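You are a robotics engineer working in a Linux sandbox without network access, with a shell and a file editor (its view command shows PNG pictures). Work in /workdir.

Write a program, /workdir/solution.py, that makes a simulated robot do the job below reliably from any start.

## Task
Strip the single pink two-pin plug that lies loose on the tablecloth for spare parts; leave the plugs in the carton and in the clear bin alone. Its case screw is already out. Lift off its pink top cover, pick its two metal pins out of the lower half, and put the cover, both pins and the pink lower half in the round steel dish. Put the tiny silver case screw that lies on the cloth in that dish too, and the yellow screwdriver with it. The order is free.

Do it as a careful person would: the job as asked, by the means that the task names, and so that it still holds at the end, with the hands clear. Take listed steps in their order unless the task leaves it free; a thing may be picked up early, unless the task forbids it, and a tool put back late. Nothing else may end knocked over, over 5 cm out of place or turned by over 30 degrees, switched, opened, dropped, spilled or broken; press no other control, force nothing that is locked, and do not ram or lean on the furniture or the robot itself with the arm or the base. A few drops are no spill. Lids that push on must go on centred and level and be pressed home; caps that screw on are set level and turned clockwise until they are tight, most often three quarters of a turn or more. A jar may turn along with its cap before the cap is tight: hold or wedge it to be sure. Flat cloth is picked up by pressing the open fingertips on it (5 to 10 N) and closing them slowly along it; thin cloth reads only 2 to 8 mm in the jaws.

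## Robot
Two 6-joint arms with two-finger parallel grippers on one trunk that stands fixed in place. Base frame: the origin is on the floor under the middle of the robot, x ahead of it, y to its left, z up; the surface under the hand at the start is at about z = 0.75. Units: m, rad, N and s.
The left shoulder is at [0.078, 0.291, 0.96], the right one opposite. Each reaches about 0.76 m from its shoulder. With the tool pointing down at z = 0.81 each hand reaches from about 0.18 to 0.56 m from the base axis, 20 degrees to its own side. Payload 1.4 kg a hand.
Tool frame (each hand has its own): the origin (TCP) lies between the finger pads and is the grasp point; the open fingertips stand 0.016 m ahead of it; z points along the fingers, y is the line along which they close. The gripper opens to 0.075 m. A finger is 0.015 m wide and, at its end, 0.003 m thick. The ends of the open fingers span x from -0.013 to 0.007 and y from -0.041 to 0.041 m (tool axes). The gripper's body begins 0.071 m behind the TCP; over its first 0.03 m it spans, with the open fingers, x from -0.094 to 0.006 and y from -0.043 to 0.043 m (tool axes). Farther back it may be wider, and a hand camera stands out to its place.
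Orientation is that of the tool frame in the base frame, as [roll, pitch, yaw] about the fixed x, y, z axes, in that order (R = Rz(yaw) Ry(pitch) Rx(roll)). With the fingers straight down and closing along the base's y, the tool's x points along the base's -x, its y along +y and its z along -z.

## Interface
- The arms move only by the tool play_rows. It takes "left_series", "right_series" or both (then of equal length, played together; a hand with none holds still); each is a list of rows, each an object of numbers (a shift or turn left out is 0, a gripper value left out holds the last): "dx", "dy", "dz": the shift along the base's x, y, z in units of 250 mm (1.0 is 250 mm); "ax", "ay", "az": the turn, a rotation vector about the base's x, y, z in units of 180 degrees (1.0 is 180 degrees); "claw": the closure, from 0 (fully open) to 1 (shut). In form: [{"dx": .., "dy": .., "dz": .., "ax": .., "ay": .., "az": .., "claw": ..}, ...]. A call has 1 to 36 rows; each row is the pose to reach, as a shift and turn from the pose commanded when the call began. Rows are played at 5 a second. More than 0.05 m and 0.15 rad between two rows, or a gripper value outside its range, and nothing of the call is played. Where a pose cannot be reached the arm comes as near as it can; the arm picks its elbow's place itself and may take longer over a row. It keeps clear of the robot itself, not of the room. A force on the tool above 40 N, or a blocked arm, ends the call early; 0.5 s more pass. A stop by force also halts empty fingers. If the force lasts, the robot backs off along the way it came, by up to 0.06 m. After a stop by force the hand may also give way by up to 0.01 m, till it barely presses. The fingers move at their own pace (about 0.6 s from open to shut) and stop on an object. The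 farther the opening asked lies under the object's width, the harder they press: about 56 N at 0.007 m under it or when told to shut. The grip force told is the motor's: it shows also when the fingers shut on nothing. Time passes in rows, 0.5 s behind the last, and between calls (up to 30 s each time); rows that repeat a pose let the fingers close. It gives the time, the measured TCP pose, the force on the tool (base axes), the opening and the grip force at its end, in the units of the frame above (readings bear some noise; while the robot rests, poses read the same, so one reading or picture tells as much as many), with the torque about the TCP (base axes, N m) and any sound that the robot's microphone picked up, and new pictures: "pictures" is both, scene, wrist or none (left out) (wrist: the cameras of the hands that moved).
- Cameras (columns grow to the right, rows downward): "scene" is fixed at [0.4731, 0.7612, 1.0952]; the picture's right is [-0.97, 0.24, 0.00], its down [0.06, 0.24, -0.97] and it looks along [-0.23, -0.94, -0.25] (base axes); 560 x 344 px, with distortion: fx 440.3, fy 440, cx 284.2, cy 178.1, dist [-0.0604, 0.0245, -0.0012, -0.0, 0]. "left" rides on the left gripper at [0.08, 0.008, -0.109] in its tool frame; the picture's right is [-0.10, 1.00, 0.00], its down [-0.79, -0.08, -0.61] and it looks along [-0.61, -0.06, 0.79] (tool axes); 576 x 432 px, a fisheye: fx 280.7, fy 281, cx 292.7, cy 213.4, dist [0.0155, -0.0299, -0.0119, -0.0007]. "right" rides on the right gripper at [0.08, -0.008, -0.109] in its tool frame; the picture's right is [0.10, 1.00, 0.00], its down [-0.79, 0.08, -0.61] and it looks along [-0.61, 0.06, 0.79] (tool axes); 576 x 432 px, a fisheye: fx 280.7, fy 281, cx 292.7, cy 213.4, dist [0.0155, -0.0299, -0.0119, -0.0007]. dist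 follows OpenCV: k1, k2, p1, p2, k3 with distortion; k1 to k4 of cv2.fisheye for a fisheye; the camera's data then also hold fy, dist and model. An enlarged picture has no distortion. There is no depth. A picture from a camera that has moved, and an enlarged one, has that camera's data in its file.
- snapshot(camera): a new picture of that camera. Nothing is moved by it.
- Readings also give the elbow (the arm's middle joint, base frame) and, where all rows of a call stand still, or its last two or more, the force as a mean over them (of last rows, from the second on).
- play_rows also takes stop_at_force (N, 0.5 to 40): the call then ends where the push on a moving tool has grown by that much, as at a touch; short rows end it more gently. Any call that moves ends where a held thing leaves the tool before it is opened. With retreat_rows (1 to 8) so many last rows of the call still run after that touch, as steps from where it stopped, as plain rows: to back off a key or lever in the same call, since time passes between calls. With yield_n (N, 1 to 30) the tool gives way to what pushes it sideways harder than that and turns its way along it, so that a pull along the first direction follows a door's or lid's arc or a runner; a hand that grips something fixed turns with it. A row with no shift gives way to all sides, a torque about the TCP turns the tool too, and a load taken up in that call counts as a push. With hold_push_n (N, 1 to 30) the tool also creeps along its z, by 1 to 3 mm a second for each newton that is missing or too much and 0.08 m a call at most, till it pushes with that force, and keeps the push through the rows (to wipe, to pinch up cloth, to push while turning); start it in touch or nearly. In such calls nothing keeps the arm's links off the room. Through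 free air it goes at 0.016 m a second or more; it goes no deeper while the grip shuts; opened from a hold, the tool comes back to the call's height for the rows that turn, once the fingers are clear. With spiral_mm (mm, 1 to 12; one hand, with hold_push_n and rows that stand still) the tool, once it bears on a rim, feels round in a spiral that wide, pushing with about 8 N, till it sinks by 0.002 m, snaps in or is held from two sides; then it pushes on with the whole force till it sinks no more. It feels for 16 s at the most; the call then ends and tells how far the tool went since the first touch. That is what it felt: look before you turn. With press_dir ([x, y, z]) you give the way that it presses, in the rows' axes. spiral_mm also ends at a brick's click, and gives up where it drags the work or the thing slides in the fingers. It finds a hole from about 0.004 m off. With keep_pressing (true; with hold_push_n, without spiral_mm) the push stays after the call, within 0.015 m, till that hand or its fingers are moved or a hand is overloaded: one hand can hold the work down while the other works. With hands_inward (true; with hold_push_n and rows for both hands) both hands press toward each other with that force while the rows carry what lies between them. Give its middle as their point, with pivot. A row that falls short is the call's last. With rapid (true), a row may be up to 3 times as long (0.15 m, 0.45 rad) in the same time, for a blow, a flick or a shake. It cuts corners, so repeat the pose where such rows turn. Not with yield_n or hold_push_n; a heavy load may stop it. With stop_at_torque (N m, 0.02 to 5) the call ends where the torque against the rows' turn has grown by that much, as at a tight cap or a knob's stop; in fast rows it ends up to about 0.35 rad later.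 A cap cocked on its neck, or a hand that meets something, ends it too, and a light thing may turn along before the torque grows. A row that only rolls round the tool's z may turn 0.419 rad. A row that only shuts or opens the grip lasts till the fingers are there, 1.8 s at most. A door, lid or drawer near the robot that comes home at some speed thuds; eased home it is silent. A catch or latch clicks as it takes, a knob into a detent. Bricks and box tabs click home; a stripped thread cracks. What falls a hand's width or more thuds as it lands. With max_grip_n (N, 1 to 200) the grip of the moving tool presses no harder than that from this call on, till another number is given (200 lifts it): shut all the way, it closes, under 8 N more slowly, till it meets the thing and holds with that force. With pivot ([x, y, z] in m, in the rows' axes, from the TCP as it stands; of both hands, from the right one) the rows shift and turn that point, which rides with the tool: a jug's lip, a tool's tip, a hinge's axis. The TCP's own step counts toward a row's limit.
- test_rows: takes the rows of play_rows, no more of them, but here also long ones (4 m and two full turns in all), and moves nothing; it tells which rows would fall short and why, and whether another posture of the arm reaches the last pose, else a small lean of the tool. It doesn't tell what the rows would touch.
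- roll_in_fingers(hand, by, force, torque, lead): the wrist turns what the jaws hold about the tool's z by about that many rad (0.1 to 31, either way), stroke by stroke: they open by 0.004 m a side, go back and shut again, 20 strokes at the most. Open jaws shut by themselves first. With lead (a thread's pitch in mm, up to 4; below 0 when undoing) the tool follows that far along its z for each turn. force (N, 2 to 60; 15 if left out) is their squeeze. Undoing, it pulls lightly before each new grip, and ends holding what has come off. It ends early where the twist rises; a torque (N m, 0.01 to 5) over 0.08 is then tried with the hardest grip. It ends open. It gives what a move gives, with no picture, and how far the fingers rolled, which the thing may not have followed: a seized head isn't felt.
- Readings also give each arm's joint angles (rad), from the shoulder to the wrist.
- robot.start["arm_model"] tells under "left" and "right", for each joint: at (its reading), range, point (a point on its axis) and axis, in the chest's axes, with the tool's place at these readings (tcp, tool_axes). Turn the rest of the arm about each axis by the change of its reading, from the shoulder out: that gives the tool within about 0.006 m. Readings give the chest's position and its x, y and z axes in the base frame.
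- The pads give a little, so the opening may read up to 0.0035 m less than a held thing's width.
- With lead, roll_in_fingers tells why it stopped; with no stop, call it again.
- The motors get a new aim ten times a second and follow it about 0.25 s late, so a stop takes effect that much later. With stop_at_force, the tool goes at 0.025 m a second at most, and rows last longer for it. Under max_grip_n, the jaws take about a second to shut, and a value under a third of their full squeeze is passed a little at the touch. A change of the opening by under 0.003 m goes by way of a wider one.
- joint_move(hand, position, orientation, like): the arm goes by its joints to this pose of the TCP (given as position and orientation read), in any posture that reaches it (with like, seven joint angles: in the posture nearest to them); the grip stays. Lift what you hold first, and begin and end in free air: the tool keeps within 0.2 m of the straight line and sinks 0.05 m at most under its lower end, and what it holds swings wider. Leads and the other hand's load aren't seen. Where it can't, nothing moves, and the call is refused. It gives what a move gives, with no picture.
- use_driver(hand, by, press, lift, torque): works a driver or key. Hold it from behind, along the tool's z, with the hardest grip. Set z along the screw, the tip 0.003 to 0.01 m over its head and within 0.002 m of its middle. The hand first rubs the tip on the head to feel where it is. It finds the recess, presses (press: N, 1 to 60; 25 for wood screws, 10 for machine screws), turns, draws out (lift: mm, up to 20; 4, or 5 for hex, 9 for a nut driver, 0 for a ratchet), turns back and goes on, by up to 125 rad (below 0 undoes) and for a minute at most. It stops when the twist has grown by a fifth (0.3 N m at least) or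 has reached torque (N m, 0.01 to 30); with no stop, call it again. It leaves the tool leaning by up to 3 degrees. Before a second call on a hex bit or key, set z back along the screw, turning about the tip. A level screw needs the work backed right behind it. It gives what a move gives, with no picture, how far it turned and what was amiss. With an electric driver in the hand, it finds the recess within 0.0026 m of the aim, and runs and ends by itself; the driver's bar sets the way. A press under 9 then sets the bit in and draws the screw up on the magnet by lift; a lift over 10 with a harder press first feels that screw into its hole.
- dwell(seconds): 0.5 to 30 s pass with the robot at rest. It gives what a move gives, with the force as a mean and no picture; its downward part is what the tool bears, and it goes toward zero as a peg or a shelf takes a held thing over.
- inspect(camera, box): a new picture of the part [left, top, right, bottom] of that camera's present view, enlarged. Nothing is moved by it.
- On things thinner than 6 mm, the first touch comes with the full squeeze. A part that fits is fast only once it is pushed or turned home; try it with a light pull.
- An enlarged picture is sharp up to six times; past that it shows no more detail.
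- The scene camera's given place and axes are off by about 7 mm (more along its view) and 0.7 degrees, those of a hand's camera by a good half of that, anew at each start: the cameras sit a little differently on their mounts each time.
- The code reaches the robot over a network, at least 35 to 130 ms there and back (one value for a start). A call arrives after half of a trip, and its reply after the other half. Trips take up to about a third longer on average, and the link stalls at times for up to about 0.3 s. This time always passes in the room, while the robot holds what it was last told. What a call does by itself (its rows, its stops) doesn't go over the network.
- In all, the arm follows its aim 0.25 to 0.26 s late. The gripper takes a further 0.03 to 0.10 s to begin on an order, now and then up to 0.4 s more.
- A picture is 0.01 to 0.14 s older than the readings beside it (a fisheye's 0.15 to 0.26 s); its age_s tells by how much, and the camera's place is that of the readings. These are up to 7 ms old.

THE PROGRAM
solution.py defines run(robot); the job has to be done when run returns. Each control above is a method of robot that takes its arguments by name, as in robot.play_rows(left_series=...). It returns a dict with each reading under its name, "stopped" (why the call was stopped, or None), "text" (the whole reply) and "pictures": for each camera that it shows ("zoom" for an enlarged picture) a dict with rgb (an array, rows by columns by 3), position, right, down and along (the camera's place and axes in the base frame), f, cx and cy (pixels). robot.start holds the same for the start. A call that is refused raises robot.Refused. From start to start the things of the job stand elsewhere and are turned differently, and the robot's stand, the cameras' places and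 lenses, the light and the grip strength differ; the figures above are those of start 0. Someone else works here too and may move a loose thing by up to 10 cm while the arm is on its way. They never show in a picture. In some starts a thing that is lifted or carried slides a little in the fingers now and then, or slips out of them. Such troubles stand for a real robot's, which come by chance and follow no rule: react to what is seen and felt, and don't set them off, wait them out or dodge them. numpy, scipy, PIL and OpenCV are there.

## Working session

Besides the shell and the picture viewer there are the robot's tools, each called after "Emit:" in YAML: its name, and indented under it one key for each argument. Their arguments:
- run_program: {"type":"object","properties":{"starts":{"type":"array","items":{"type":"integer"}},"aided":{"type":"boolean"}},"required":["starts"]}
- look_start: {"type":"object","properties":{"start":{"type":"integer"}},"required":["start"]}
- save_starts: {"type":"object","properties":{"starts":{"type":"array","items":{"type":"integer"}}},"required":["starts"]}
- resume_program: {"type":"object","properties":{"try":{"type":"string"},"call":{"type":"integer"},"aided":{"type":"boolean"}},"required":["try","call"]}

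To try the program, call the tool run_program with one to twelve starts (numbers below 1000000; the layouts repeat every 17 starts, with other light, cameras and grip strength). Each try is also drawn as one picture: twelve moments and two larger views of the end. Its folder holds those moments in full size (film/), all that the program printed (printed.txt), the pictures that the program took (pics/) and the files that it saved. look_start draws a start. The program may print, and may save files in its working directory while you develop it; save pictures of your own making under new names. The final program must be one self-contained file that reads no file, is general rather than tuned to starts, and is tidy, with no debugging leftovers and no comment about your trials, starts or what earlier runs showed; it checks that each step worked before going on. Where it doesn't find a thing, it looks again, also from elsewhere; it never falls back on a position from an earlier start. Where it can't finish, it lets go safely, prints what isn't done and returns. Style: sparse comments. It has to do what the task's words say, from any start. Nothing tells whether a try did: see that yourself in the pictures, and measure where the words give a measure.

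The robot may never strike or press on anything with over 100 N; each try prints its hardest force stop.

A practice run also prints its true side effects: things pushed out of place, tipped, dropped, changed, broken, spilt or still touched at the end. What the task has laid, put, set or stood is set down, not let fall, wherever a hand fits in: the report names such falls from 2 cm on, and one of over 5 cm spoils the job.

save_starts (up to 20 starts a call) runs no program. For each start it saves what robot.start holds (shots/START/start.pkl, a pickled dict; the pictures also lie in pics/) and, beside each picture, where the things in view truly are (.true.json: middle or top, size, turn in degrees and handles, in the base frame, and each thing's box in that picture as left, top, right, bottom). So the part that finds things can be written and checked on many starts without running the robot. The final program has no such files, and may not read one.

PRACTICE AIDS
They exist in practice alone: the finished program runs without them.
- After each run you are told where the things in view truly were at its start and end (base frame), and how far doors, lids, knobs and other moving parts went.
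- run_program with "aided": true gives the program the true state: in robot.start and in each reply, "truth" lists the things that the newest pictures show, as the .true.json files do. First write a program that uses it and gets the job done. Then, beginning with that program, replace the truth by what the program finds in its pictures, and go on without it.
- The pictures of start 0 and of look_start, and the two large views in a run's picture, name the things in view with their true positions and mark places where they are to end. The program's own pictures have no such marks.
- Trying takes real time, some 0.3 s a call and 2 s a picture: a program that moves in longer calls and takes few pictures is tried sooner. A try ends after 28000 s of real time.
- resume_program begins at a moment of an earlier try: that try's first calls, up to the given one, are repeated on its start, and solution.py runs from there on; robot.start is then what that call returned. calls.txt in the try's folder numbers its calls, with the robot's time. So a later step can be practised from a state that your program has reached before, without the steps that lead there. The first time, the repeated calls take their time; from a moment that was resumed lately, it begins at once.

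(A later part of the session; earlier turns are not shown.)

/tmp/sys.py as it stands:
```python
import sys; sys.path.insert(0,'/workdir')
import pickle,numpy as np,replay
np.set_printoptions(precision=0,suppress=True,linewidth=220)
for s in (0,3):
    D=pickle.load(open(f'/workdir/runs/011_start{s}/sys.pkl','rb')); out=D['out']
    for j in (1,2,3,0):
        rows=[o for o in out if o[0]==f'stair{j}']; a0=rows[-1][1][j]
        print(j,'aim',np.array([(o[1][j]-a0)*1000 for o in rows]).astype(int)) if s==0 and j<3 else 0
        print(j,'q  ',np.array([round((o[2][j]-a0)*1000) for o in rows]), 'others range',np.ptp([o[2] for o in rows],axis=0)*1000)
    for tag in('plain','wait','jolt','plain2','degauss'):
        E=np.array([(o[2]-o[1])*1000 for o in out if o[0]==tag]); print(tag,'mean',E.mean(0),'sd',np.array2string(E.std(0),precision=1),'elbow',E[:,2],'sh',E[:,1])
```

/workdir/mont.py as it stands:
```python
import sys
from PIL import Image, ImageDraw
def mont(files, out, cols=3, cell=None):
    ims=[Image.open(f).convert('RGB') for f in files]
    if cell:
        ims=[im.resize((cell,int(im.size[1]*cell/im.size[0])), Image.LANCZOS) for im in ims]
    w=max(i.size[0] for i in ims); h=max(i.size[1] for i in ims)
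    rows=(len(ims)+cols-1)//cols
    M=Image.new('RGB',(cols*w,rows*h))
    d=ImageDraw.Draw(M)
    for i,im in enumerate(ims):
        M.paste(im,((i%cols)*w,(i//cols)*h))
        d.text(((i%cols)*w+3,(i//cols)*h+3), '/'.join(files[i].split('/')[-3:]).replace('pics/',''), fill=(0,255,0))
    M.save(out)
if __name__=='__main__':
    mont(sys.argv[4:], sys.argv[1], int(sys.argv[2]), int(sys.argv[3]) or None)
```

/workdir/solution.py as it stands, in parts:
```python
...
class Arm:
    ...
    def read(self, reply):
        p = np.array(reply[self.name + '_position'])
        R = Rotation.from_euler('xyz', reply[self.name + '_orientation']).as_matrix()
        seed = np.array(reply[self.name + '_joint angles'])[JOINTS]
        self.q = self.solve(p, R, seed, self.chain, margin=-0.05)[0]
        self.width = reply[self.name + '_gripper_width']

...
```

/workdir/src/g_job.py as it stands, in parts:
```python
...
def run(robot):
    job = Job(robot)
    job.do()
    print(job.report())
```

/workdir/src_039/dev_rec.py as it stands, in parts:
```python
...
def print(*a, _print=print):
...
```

View /tmp/fp_handles.png

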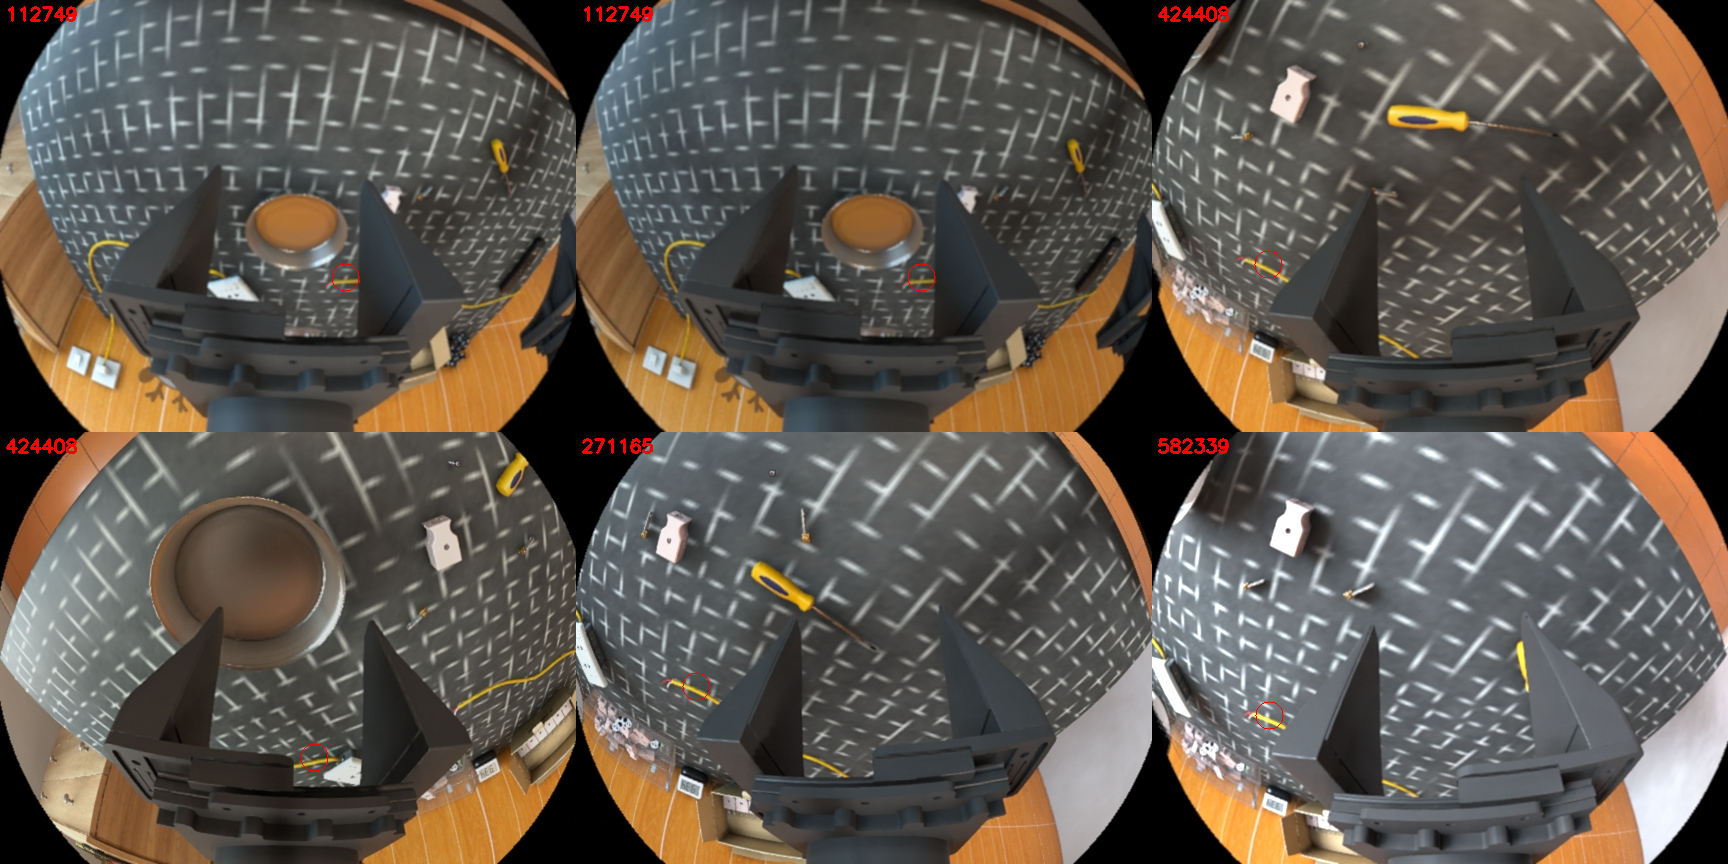

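```bash
cd /workdir; python3 final.py; cp solution.py final_040.py; rm -rf src_040; cp -r src src_040; diff final_039.py final_040.py; python3 -c "import ast;ast.parse(open('solution.py').read())"; head -30 dry2.py
```

```text
unused: set()
undefined: set()
unused in place_view {'self'}
unused in rise {'self'}
unused in attempt {'self'}
1762 lines
322c322,324
<         wrist = self.chain(q)[2][..., 3, :]
---
>         tool, axes, points, _ = self.chain(q)
>         wrist, camera = points[..., 3, :], tool + axes @ self.mount[1]
>         shoulder = np.minimum(self.radius(camera) - 0.093, self.radius(p) - 0.12)
326,328c328,329
<         room = np.min([(wrist[..., 0] - trunk) / 0.04, (q[..., 2] - self.least_bend) / 0.22,
<                        (2.6 - q[..., 2]) / 0.3, (self.radius(p) - 0.15) / 0.06, (q[..., 3] - 0.1) / 0.1,
<                        (to_limits - 0.02) / 0.16], 0)
---
>         room = np.min([(wrist[..., 0] - trunk) / 0.04, shoulder / 0.04, (q[..., 2] - self.least_bend) / 0.22,
>                        (2.6 - q[..., 2]) / 0.3, (q[..., 3] - 0.1) / 0.1, (to_limits - 0.02) / 0.16], 0)
813a815
>     yellow = (green - blue > np.minimum(0.45 * green, 0.4)) & (green > 0.6 * red) & (red > 0.9)
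815c817
<     for patch in patches((above.clear > 0) & (blue < 0.55 * green) & (green > 0.6 * red) & (red > 0.9), 5, 2):
---
>     for patch in patches((above.clear > 0) & yellow, 5, 2):
"""plan-only walk on the true layouts: dry2.py TAG [python statements]"""
import sys,pickle,cv2,numpy as np,glob
from multiprocessing import Pool
from ds import *
G=code(); exec(sys.argv[2] if len(sys.argv)>2 else '',G); norm=np.linalg.norm
class R: pass
def one(run):
    n=int(run.split('start')[1])%17
    d=pickle.load(open(run+'/log.pkl','rb')); T=truth_at(run,d,0); robot=R(); robot.start=pickle.load(open(f'shots/{n}/start.pkl','rb'))
    job=G['Job'](robot); job.lying=true_things(G,T); job.dish=np.r_[[t for t in T if 'dish' in t['name']][0]['p'][:2],0.75]
    job.rig.bare=job.rig.table=np.ones(G['MAP_SHAPE'],np.uint8)
    job.choose_lane(); out=[]; im=np.full((260,260,3),255,np.uint8); cv2.circle(im,(130,130),127,(0,0,0)); cv2.circle(im,(130,130),80,(200,200,200))
    for kind in G['SEATS']:
        while G['count'](job.lying,kind):
            t=[t for t in job.lying if t.kind==kind][-1]; grip=job.plan_take(t); job.lying.remove(t)
            if t.shape=='plug': job.lying.append(G['Thing']('shell',t.p,t.yaw)); t=G['Thing']('shell',t.p,t.yaw,base=0.758)
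            place=job.plan_into_dish(t,grip)
            if place is None:
                place=job.plan_onto_cloth(t,grip,job.nearer_arm()); job.lying.append(t.carried(grip,place.p,place.R,0.75)); out.append('R'); continue
            left=t.carried(grip,place.p,place.R,0.764); job.stored.append(left)
            out.append(f"{place.cost:.0f}/{LOG[-1][1][-1]:.0f}")
            for b in left.boxes(0):
                u=((b-job.dish)@G['turn'](job.lane*G['UP']))[:,:2]*2000+130; cv2.polylines(im,[cv2.convexHull(np.int32(u))],True,(0,0,255) if kind=='screw' else (255,0,0))
    s=[t for t in job.stored if t.kind=='screw'][0]; loc=(s.p-left.p)@left.R*1000
    cv2.putText(im,str(n),(3,14),0,0.5,(0,0,255))
    return n,f"{n:2} {' '.join(out):44} off lane {np.degrees(G['wrap'](left.yaw-job.lane)):4.0f} screw in handle frame {loc[0]:3.0f} {loc[1]:3.0f} r {norm((s.p-job.dish)[:2])*1000:.0f}",im
if __name__=='__main__':
    res=sorted(Pool(2).map(one,RUNS),key=lambda r:r[0])
    print('\n'.join(r[1] for r in res)); ims=[r[2] for r in res]+[0*res[0][2]]
    cv2.imwrite(f'/tmp/dry_{sys.argv[1]}.png',np.vstack([np.hstack(ims[i:i+6]) for i in (0,6,12)]))
```

```bash
cd /workdir; timeout 560 python3 dry2.py f040
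```

```text
 0 0/0 0/0 0/0 0/0 1/1 6/8                      off lane    7 screw in handle frame  41  -0 r 19
 1 0/0 0/0 0/0 1/1 1/0 4/6                      off lane    0 screw in handle frame  43  -1 r 19
 2 0/0 1/0 5/7 3/3 6/6 8/11                     off lane   -0 screw in handle frame  42  -7 r 19
 3 0/0 2/0 1/0 2/4 2/0 6/9                      off lane    2 screw in handle frame  41   1 r 19
 4 0/0 0/0 1/0 0/0 2/0 4/7                      off lane   -4 screw in handle frame  41   3 r 19
 5 1/1 4/6 4/8 2/0 2/5 4/6                      off lane   -3 screw in handle frame  44   2 r 21
 6 0/0 0/0 1/0 1/0 1/1 12/18                    off lane    0 screw in handle frame  45   4 r 19
 7 1/1 1/0 1/1 3/5 3/3 4/7                      off lane    3 screw in handle frame  43  -2 r 21
 8 0/0 2/0 1/0 1/0 2/4 4/6                      off lane   -5 screw in handle frame  42   2 r 19
 9 0/0 0/0 1/0 1/1 2/4 4/6                      off lane    0 screw in handle frame  42   1 r 19
10 0/0 0/0 0/0 1/1 1/0 4/6                      off lane   -0 screw in handle frame  42   1 r 19
11 0/0 0/0 3/8 1/0 2/1 4/7                      off lane    5 screw in handle frame  41  -5 r 19
12 0/0 0/0 2/0 2/0 4/6 5/8                      off lane   -4 screw in handle frame  42   2 r 19
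13 0/0 1/0 1/0 2/1 2/1 6/7                      off lane   11 screw in handle frame  41  -4 r 19
14 0/0 0/0 1/0 2/1 3/1 4/6                      off lane   -2 screw in handle frame  42   2 r 19
15 0/0 1/0 1/0 1/1 2/4 4/6                      off lane    4 screw in handle frame  41  -3 r 19
16 0/0 1/0 1/0 0/0 2/5 7/10                     off lane    6 screw in handle frame  42  -2 r 19
```

Emit:
run_program:
  starts: [938204,646977,641205,154929,926261,456875,97700]

```text
start 938204: the program ran to its end; ended at 484 s after 310 calls; force stops 0; side effects: none; picture: runs/040_start938204/film.png
truly, at the start (base frame, m): plug cover middle [0.355, 0.285, 0.762], turned -45.0 degrees; parts dish top [0.434, 0.028, 0.764], turned 148.0 degrees; plug pin middle [0.427, 0.27, 0.754], turned -98.0 degrees; plug pin middle [0.245, 0.299, 0.754], turned 38.0 degrees; upper-row plug middle [0.355, 0.285, 0.754], turned -45.0 degrees; yellow screwdriver middle [0.365, 0.476, 0.759], turned 69.0 degrees; steel parts dish middle [0.434, 0.028, 0.771], turned 148.0 degrees; previous channel key middle [0.159, 0.736, 0.772], slid to -0.0 (shut 0.0, open 0.001)
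truly, at the end (base frame, m): plug cover middle [0.446, 0.056, 0.768], turned -129.0 degrees; parts dish top [0.434, 0.028, 0.764], turned 148.0 degrees; plug pin middle [0.443, -0.005, 0.769], turned -107.0 degrees; plug pin middle [0.467, 0.022, 0.768], turned 170.0 degrees; upper-row plug middle [0.405, 0.011, 0.768], turned -124.0 degrees; yellow screwdriver middle [0.447, 0.022, 0.784], turned -36.0 degrees; remote control middle [0.147, 0.742, 0.761], turned -46.0 degrees; wide carton flap middle [0.424, 0.78, 0.841], turned to 214.0 degrees (shut 0.0, open 120.0); carton lock tab middle [0.532, 0.703, 0.803], turned to 165.0 degrees (shut 0.0, open 120.0); new pink plug middle [0.467, 0.78, 0.803], turned -13.0 degrees; new pink plug middle [0.495, 0.773, 0.803], turned -13.0 degrees
truly, parts that move: previous channel key slides from 0 (shut) to 1 (open) mm: -0 at the start, -0 to -0 on the way, -0 at the end; terminal screw turns from 720 (shut) to 0 (open) degrees: 0 at the start, 0 to 0 on the way, 0 at the end; red wire root turns from -90 (shut) to 90 (open) degrees: -0 at the start, -0 to -0 on the way, -0 at the end; red wire turns from -90 (shut) to 90 (open) degrees: -0 at the start, -0 to -0 on the way, -0 at the end; white wire root turns from -90 (shut) to 90 (open) degrees: 0 at the start, 0 to 0 on the way, 0 at the end; white wire turns from -90 (shut) to 90 (open) degrees: -0 at the start, -0 to -0 on the way, -0 at the end; carton lock tab turns from 0 (shut) to 120 (open) degrees: 165 at the start, 165 to 165 on the way, 165 at the end; narrow carton flap turns from 0 (shut) to 120 (open) degrees: 103 at the start, 103 to 103 on the way, 103 at the end
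Everything is in the dish.

start 646977: the program ran to its end; ended at 338 s after 245 calls; force stops 0; side effects: none; picture: runs/040_start646977/film.png
truly, at the start (base frame, m): plug cover middle [0.355, 0.285, 0.762], turned -45.0 degrees; parts dish top [0.434, 0.028, 0.764], turned 148.0 degrees; plug pin middle [0.427, 0.27, 0.754], turned -98.0 degrees; plug pin middle [0.245, 0.299, 0.754], turned 38.0 degrees; upper-row plug middle [0.355, 0.285, 0.754], turned -45.0 degrees; yellow screwdriver middle [0.365, 0.476, 0.759], turned 69.0 degrees; steel parts dish middle [0.434, 0.028, 0.771], turned 148.0 degrees; previous channel key middle [0.159, 0.736, 0.772], slid to -0.0 (shut 0.0, open 0.001); next channel key middle [0.169, 0.745, 0.772], slid to -0.0 (shut 0.0, open 0.001); wide carton flap middle [0.424, 0.78, 0.841], turned to 214.0 degrees (shut 0.0, open 120.0); remote control middle [0.147, 0.742, 0.761], turned -46.0 degrees; carton lock tab middle [0.532, 0.703, 0.803], turned to 165.0 degrees (shut 0.0, open 120.0); volume down key middle [0.141, 0.755, 0.772], slid to -0.0 (shut 0.0, open 0.001); volume up key middle [0.151, 0.764, 0.772], slid to -0.0 (shut 0.0, open 0.001); new pink plug middle [0.467, 0.78, 0.803], turned -13.0 degrees; remote power key middle [0.199, 0.804, 0.772], slid to -0.0 (shut 0.0, open 0.001)
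truly, at the end (base frame, m): plug cover middle [0.442, 0.06, 0.768], turned -116.0 degrees; parts dish top [0.434, 0.028, 0.764], turned 148.0 degrees; plug pin middle [0.449, -0.004, 0.768], turned -102.0 degrees; plug pin middle [0.464, 0.026, 0.768], turned 174.0 degrees; upper-row plug middle [0.406, 0.012, 0.768], turned -121.0 degrees; case screw middle [0.45, 0.018, 0.771], turned -41.0 degrees; yellow screwdriver middle [0.446, 0.022, 0.784], turned -36.0 degrees; remote control middle [0.147, 0.742, 0.761], turned -46.0 degrees; wide carton flap middle [0.424, 0.78, 0.841], turned to 214.0 degrees (shut 0.0, open 120.0); carton lock tab middle [0.532, 0.703, 0.803], turned to 165.0 degrees (shut 0.0, open 120.0); new pink plug middle [0.467, 0.78, 0.803], turned -13.0 degrees; new pink plug middle [0.495, 0.773, 0.803], turned -13.0 degrees
truly, parts that move: previous channel key slides from 0 (shut) to 1 (open) mm: -0 at the start, -0 to -0 on the way, -0 at the end; next channel key slides from 0 (shut) to 1 (open) mm: -0 at the start, -0 to -0 on the way, -0 at the end; wide carton flap turns from 0 (shut) to 120 (open) degrees: 214 at the start, 214 to 214 on the way, 214 at the end; carton lock tab turns from 0 (shut) to 120 (open) degrees: 165 at the start, 165 to 165 on the way, 165 at the end; volume down key slides from 0 (shut) to 1 (open) mm: -0 at the start, -0 to -0 on the way, -0 at the end; volume up key slides from 0 (shut) to 1 (open) mm: -0 at the start, -0 to -0 on the way, -0 at the end; remote power key slides from 0 (shut) to 1 (open) mm: -0 at the start, -0 to -0 on the way, -0 at the end; terminal screw turns from 720 (shut) to 0 (open) degrees: 0 at the start, 0 to 0 on the way, 0 at the end
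Everything is in the dish.

start 641205: the program ran to its end; ended at 365 s after 255 calls; force stops 0; side effects: none; picture: runs/040_start641205/film.png
truly, at the start (base frame, m): plug cover middle [0.316, 0.05, 0.762], turned -90.0 degrees; parts dish top [0.464, -0.121, 0.764], turned -135.0 degrees; plug pin middle [0.263, -0.08, 0.754], turned -123.0 degrees; plug pin middle [0.314, -0.017, 0.754], turned 166.0 degrees; upper-row plug middle [0.316, 0.05, 0.754], turned -90.0 degrees; case screw middle [0.218, 0.098, 0.757], turned 109.0 degrees; yellow screwdriver middle [0.428, 0.225, 0.759], turned -120.0 degrees; steel parts dish middle [0.464, -0.121, 0.771], turned -135.0 degrees; socket box middle [0.7, -0.142, 0.769], turned -62.0 degrees
truly, at the end (base frame, m): plug cover middle [0.48, -0.151, 0.768], turned -48.0 degrees; parts dish top [0.464, -0.121, 0.764], turned -135.0 degrees; plug pin middle [0.467, -0.085, 0.768], turned -68.0 degrees; plug pin middle [0.487, -0.122, 0.768], turned 91.0 degrees; upper-row plug middle [0.428, -0.105, 0.768], turned -48.0 degrees; case screw middle [0.478, -0.108, 0.771], turned 52.0 degrees; yellow screwdriver middle [0.473, -0.104, 0.784], turned 46.0 degrees; steel parts dish middle [0.464, -0.121, 0.771], turned -135.0 degrees; terminal screw middle [0.497, -0.122, 0.772], turned to 0.0 degrees (shut 720.0, open 0.0); terminal screw middle [0.457, -0.089, 0.772], turned to 0.0 degrees (shut 720.0, open 0.0); hex nut middle [0.314, 0.046, 0.751], turned -91.0 degrees
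truly, parts that move: previous channel key slides from 0 (shut) to 1 (open) mm: -0 at the start, -0 to -0 on the way, -0 at the end; next channel key slides from 0 (shut) to 1 (open) mm: -0 at the start, -0 to -0 on the way, -0 at the end; terminal screw turns from 720 (shut) to 0 (open) degrees: 0 at the start, 0 to 0 on the way, 0 at the end; carton lock tab turns from 0 (shut) to 120 (open) degrees: 165 at the start, 165 to 165 on the way, 165 at the end; narrow carton flap turns from 0 (shut) to 120 (open) degrees: 103 at the start, 103 to 103 on the way, 103 at the end; wide carton flap turns from 0 (shut) to 120 (open) degrees: 214 at the start, 214 to 214 on the way, 214 at the end; red wire root turns from -90 (shut) to 90 (open) degrees: -0 at the start, -0 to -0 on the way, -0 at the end; white wire root turns from -90 (shut) to 90 (open) degrees: 0 at the start, 0 to 0 on the way, 0 at the end
Everything is in the dish.

start 154929: the program ran to its end; ended at 357 s after 252 calls; force stops 0; side effects: none; picture: runs/040_start154929/film.png
truly, at the start (base frame, m): plug cover middle [0.355, 0.285, 0.762], turned -45.0 degrees; parts dish top [0.434, 0.028, 0.764], turned 148.0 degrees; plug pin middle [0.427, 0.27, 0.754], turned -98.0 degrees; plug pin middle [0.245, 0.299, 0.754], turned 38.0 degrees; upper-row plug middle [0.355, 0.285, 0.754], turned -45.0 degrees; case screw middle [0.214, 0.276, 0.757], turned -89.0 degrees; yellow screwdriver middle [0.365, 0.476, 0.759], turned 69.0 degrees; steel parts dish middle [0.434, 0.028, 0.771], turned 148.0 degrees
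truly, at the end (base frame, m): plug cover middle [0.451, 0.056, 0.768], turned -139.0 degrees; parts dish top [0.434, 0.028, 0.764], turned 148.0 degrees; plug pin middle [0.435, -0.005, 0.768], turned -92.0 degrees; plug pin middle [0.464, 0.018, 0.768], turned 157.0 degrees; upper-row plug middle [0.4, 0.02, 0.768], turned -137.0 degrees; case screw middle [0.447, 0.015, 0.771], turned -33.0 degrees; yellow screwdriver middle [0.441, 0.017, 0.784], turned -48.0 degrees; remote control middle [0.147, 0.742, 0.761], turned -47.0 degrees; wide carton flap middle [0.424, 0.78, 0.841], turned to 214.0 degrees (shut 0.0, open 120.0); carton lock tab middle [0.532, 0.702, 0.803], turned to 165.0 degrees (shut 0.0, open 120.0); new pink plug middle [0.467, 0.779, 0.803], turned -13.0 degrees; new pink plug middle [0.495, 0.773, 0.803], turned -13.0 degrees
truly, parts that move: terminal screw turns from 720 (shut) to 0 (open) degrees: 0 at the start, 0 to 0.1 on the way, 0.1 at the end; red wire turns from -90 (shut) to 90 (open) degrees: -0 at the start, -0 to -0 on the way, -0 at the end; red wire root turns from -90 (shut) to 90 (open) degrees: -0 at the start, -0 to -0 on the way, -0 at the end; white wire root turns from -90 (shut) to 90 (open) degrees: 0 at the start, 0 to 0 on the way, 0 at the end; white wire turns from -90 (shut) to 90 (open) degrees: -0 at the start, -0 to -0 on the way, -0 at the end; carton lock tab turns from 0 (shut) to 120 (open) degrees: 165 at the start, 165 to 165 on the way, 165 at the end; narrow carton flap turns from 0 (shut) to 120 (open) degrees: 103 at the start, 103 to 103 on the way, 103 at the end; wide carton flap turns from 0 (shut) to 120 (open) degrees: 214 at the start, 214 to 214 on the way, 214 at the end
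Everything is in the dish.

start 926261: the program ran to its end; ended at 365 s after 267 calls; force stops 0; side effects: none; picture: runs/040_start926261/film.png
truly, at the start (base frame, m): plug cover middle [0.316, 0.05, 0.762], turned -90.0 degrees; parts dish top [0.464, -0.121, 0.764], turned -135.0 degrees; plug pin middle [0.263, -0.08, 0.754], turned -123.0 degrees; plug pin middle [0.314, -0.017, 0.754], turned 166.0 degrees; upper-row plug middle [0.316, 0.05, 0.754], turned -90.0 degrees; yellow screwdriver middle [0.428, 0.225, 0.759], turned -120.0 degrees; steel parts dish middle [0.464, -0.121, 0.771], turned -135.0 degrees
truly, at the end (base frame, m): plug cover middle [0.437, -0.101, 0.769], turned -54.0 degrees; parts dish top [0.464, -0.121, 0.764], turned -135.0 degrees; plug pin middle [0.501, -0.12, 0.768], turned -29.0 degrees; plug pin middle [0.468, -0.095, 0.766], turned 27.0 degrees; upper-row plug middle [0.471, -0.153, 0.768], turned -51.0 degrees; case screw middle [0.48, -0.109, 0.771], turned 52.0 degrees; yellow screwdriver middle [0.473, -0.106, 0.784], turned 44.0 degrees; steel parts dish middle [0.464, -0.121, 0.771], turned -135.0 degrees; terminal screw middle [0.496, -0.129, 0.772], turned to 0.0 degrees (shut 720.0, open 0.0); hex nut middle [0.314, 0.048, 0.751], turned -90.0 degrees
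truly, parts that move: red wire root turns from -90 (shut) to 90 (open) degrees: -0 at the start, -0 to -0 on the way, -0 at the end; white wire root turns from -90 (shut) to 90 (open) degrees: 0 at the start, 0 to 0 on the way, 0 at the end; previous channel key slides from 0 (shut) to 1 (open) mm: -0 at the start, -0 to -0 on the way, -0 at the end; next channel key slides from 0 (shut) to 1 (open) mm: -0 at the start, -0 to -0 on the way, -0 at the end; terminal screw turns from 720 (shut) to 0 (open) degrees: 0 at the start, 0 to 0 on the way, 0 at the end; carton lock tab turns from 0 (shut) to 120 (open) degrees: 165 at the start, 165 to 165 on the way, 165 at the end; narrow carton flap turns from 0 (shut) to 120 (open) degrees: 103 at the start, 103 to 103 on the way, 103 at the end; wide carton flap turns from 0 (shut) to 120 (open) degrees: 214 at the start, 214 to 214 on the way, 214 at the end
Everything is in the dish.

start 456875: the program ran to its end; ended at 394 s after 281 calls; force stops 0; side effects: none; picture: runs/040_start456875/film.png
truly, at the start (base frame, m): plug cover middle [0.449, 0.014, 0.762], turned -90.0 degrees; parts dish top [0.418, -0.151, 0.764], turned -167.0 degrees; plug pin middle [0.564, -0.075, 0.754], turned 134.0 degrees; plug pin middle [0.52, 0.038, 0.754], turned -160.0 degrees; upper-row plug middle [0.449, 0.014, 0.754], turned -90.0 degrees; yellow screwdriver middle [0.398, 0.188, 0.759], turned -155.0 degrees; steel parts dish middle [0.418, -0.151, 0.771], turned -167.0 degrees
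truly, at the end (base frame, m): plug cover middle [0.39, -0.128, 0.768], turned -47.0 degrees; parts dish top [0.418, -0.151, 0.764], turned -167.0 degrees; plug pin middle [0.424, -0.122, 0.768], turned 161.0 degrees; plug pin middle [0.436, -0.167, 0.768], turned -118.0 degrees; upper-row plug middle [0.429, -0.185, 0.772], turned -53.0 degrees; case screw middle [0.433, -0.141, 0.771], turned 118.0 degrees; yellow screwdriver middle [0.428, -0.134, 0.784], turned 43.0 degrees; terminal screw middle [0.428, -0.163, 0.772], turned to 0.0 degrees (shut 720.0, open 0.0); steel parts dish middle [0.418, -0.151, 0.771], turned -167.0 degrees; terminal screw middle [0.427, -0.113, 0.772], turned to 0.0 degrees (shut 720.0, open 0.0)
truly, parts that move: terminal screw turns from 720 (shut) to 0 (open) degrees: 0 at the start, 0 to 0 on the way, 0 at the end; wide carton flap turns from 0 (shut) to 120 (open) degrees: 214 at the start, 214 to 214 on the way, 214 at the end; previous channel key slides from 0 (shut) to 1 (open) mm: -0 at the start, -0 to -0 on the way, -0 at the end; next channel key slides from 0 (shut) to 1 (open) mm: -0 at the start, -0 to -0 on the way, -0 at the end; volume down key slides from 0 (shut) to 1 (open) mm: -0 at the start, -0 to -0 on the way, -0 at the end; volume up key slides from 0 (shut) to 1 (open) mm: -0 at the start, -0 to -0 on the way, -0 at the end; carton lock tab turns from 0 (shut) to 120 (open) degrees: 165 at the start, 165 to 165 on the way, 165 at the end; remote power key slides from 0 (shut) to 1 (open) mm: -0 at the start, -0 to -0 on the way, -0 at the end
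Everything is in the dish.

start 97700: the program ran to its end; ended at 349 s after 255 calls; force stops 0; side effects: none; picture: runs/040_start97700/film.png
truly, at the start (base frame, m): plug cover middle [0.461, 0.0, 0.762], turned -90.0 degrees; parts dish top [0.523, -0.185, 0.764], turned -12.0 degrees; plug pin middle [0.534, -0.07, 0.754], turned 111.0 degrees; plug pin middle [0.402, -0.088, 0.754], turned 168.0 degrees; upper-row plug middle [0.461, 0.0, 0.754], turned -90.0 degrees; yellow screwdriver middle [0.391, 0.17, 0.759], turned -91.0 degrees; steel parts dish middle [0.523, -0.185, 0.771], turned -12.0 degrees
truly, at the end (base frame, m): plug cover middle [0.516, -0.155, 0.768], turned -57.0 degrees; parts dish top [0.523, -0.185, 0.764], turned -12.0 degrees; plug pin middle [0.51, -0.216, 0.768], turned 70.0 degrees; plug pin middle [0.488, -0.187, 0.768], turned -177.0 degrees; upper-row plug middle [0.55, -0.207, 0.768], turned -56.0 degrees; case screw middle [0.506, -0.198, 0.771], turned -87.0 degrees; yellow screwdriver middle [0.51, -0.2, 0.784], turned -144.0 degrees; steel parts dish middle [0.523, -0.185, 0.771], turned -12.0 degrees
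truly, parts that move: terminal screw turns from 720 (shut) to 0 (open) degrees: 0 at the start, 0 to 0 on the way, 0 at the end; terminal screw turns from 720 (shut) to 0 (open) degrees: 0 at the start, 0 to 0 on the way, 0 at the end; terminal screw turns from 720 (shut) to 0 (open) degrees: 0 at the start, 0 to 0 on the way, 0 at the end; carton lock tab turns from 0 (shut) to 120 (open) degrees: 165 at the start, 165 to 165 on the way, 165 at the end; wide carton flap turns from 0 (shut) to 120 (open) degrees: 214 at the start, 214 to 214 on the way, 214 at the end; previous channel key slides from 0 (shut) to 1 (open) mm: -0 at the start, -0 to -0 on the way, -0 at the end; next channel key slides from 0 (shut) to 1 (open) mm: -0 at the start, -0 to -0 on the way, -0 at the end; volume down key slides from 0 (shut) to 1 (open) mm: -0 at the start, -0 to -0 on the way, -0 at the end
Everything is in the dish.
```

```bash
cd /workdir; cat zooms.py | head -20; python3 - <<'EOF'
import glob,subprocess
fs=[]
for r in sorted(glob.glob('runs/040_*')):
    z=sorted(glob.glob(r+'/pics/*zoom*.png')); print(r,len(z),z[-1]); fs.append(z[-1])
z=sorted(glob.glob('runs/040_start938204/pics/*zoom*.png'))
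subprocess.run(['python3','mont.py','/tmp/last040.png','4','480',*fs])
EOF
cat runs/040_*/printed.txt
```

```text
"""zooms.py: where each enlarged picture of a run looks"""
import glob,json,numpy as np,os,cv2
def zooms(run,z=0.755):
    out=[]
    for f in sorted(glob.glob(f'runs/{run}/pics/*zoom.png')):
        j=json.load(open(f[:-4]+'.json')); h,w=cv2.imread(f).shape[:2]
        j=j['camera'] if isinstance(j.get('camera'),dict) else j
        d=np.array(j['along'])+np.array(j['right'])*(w/2-j['cx'])/j['f']+np.array(j['down'])*(h/2-j['cy'])/j['f']
        p=np.array(j['position']); out.append((f,int(os.path.basename(f).split('_')[0]),p+d*(z-p[2])/d[2],p,j['f']))
    return out
runs/040_start154929 32 runs/040_start154929/pics/285_zoom.png
runs/040_start456875 33 runs/040_start456875/pics/315_zoom.png
runs/040_start641205 27 runs/040_start641205/pics/287_zoom.png
runs/040_start646977 23 runs/040_start646977/pics/276_zoom.png
runs/040_start926261 40 runs/040_start926261/pics/299_zoom.png
runs/040_start938204 25 runs/040_start938204/pics/347_zoom.png
runs/040_start97700 26 runs/040_start97700/pics/287_zoom.png
Everything is in the dish.
Everything is in the dish.
Everything is in the dish.
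Everything is in the dish.
Everything is in the dish.
Everything is in the dish.
Everything is in the dish.
```

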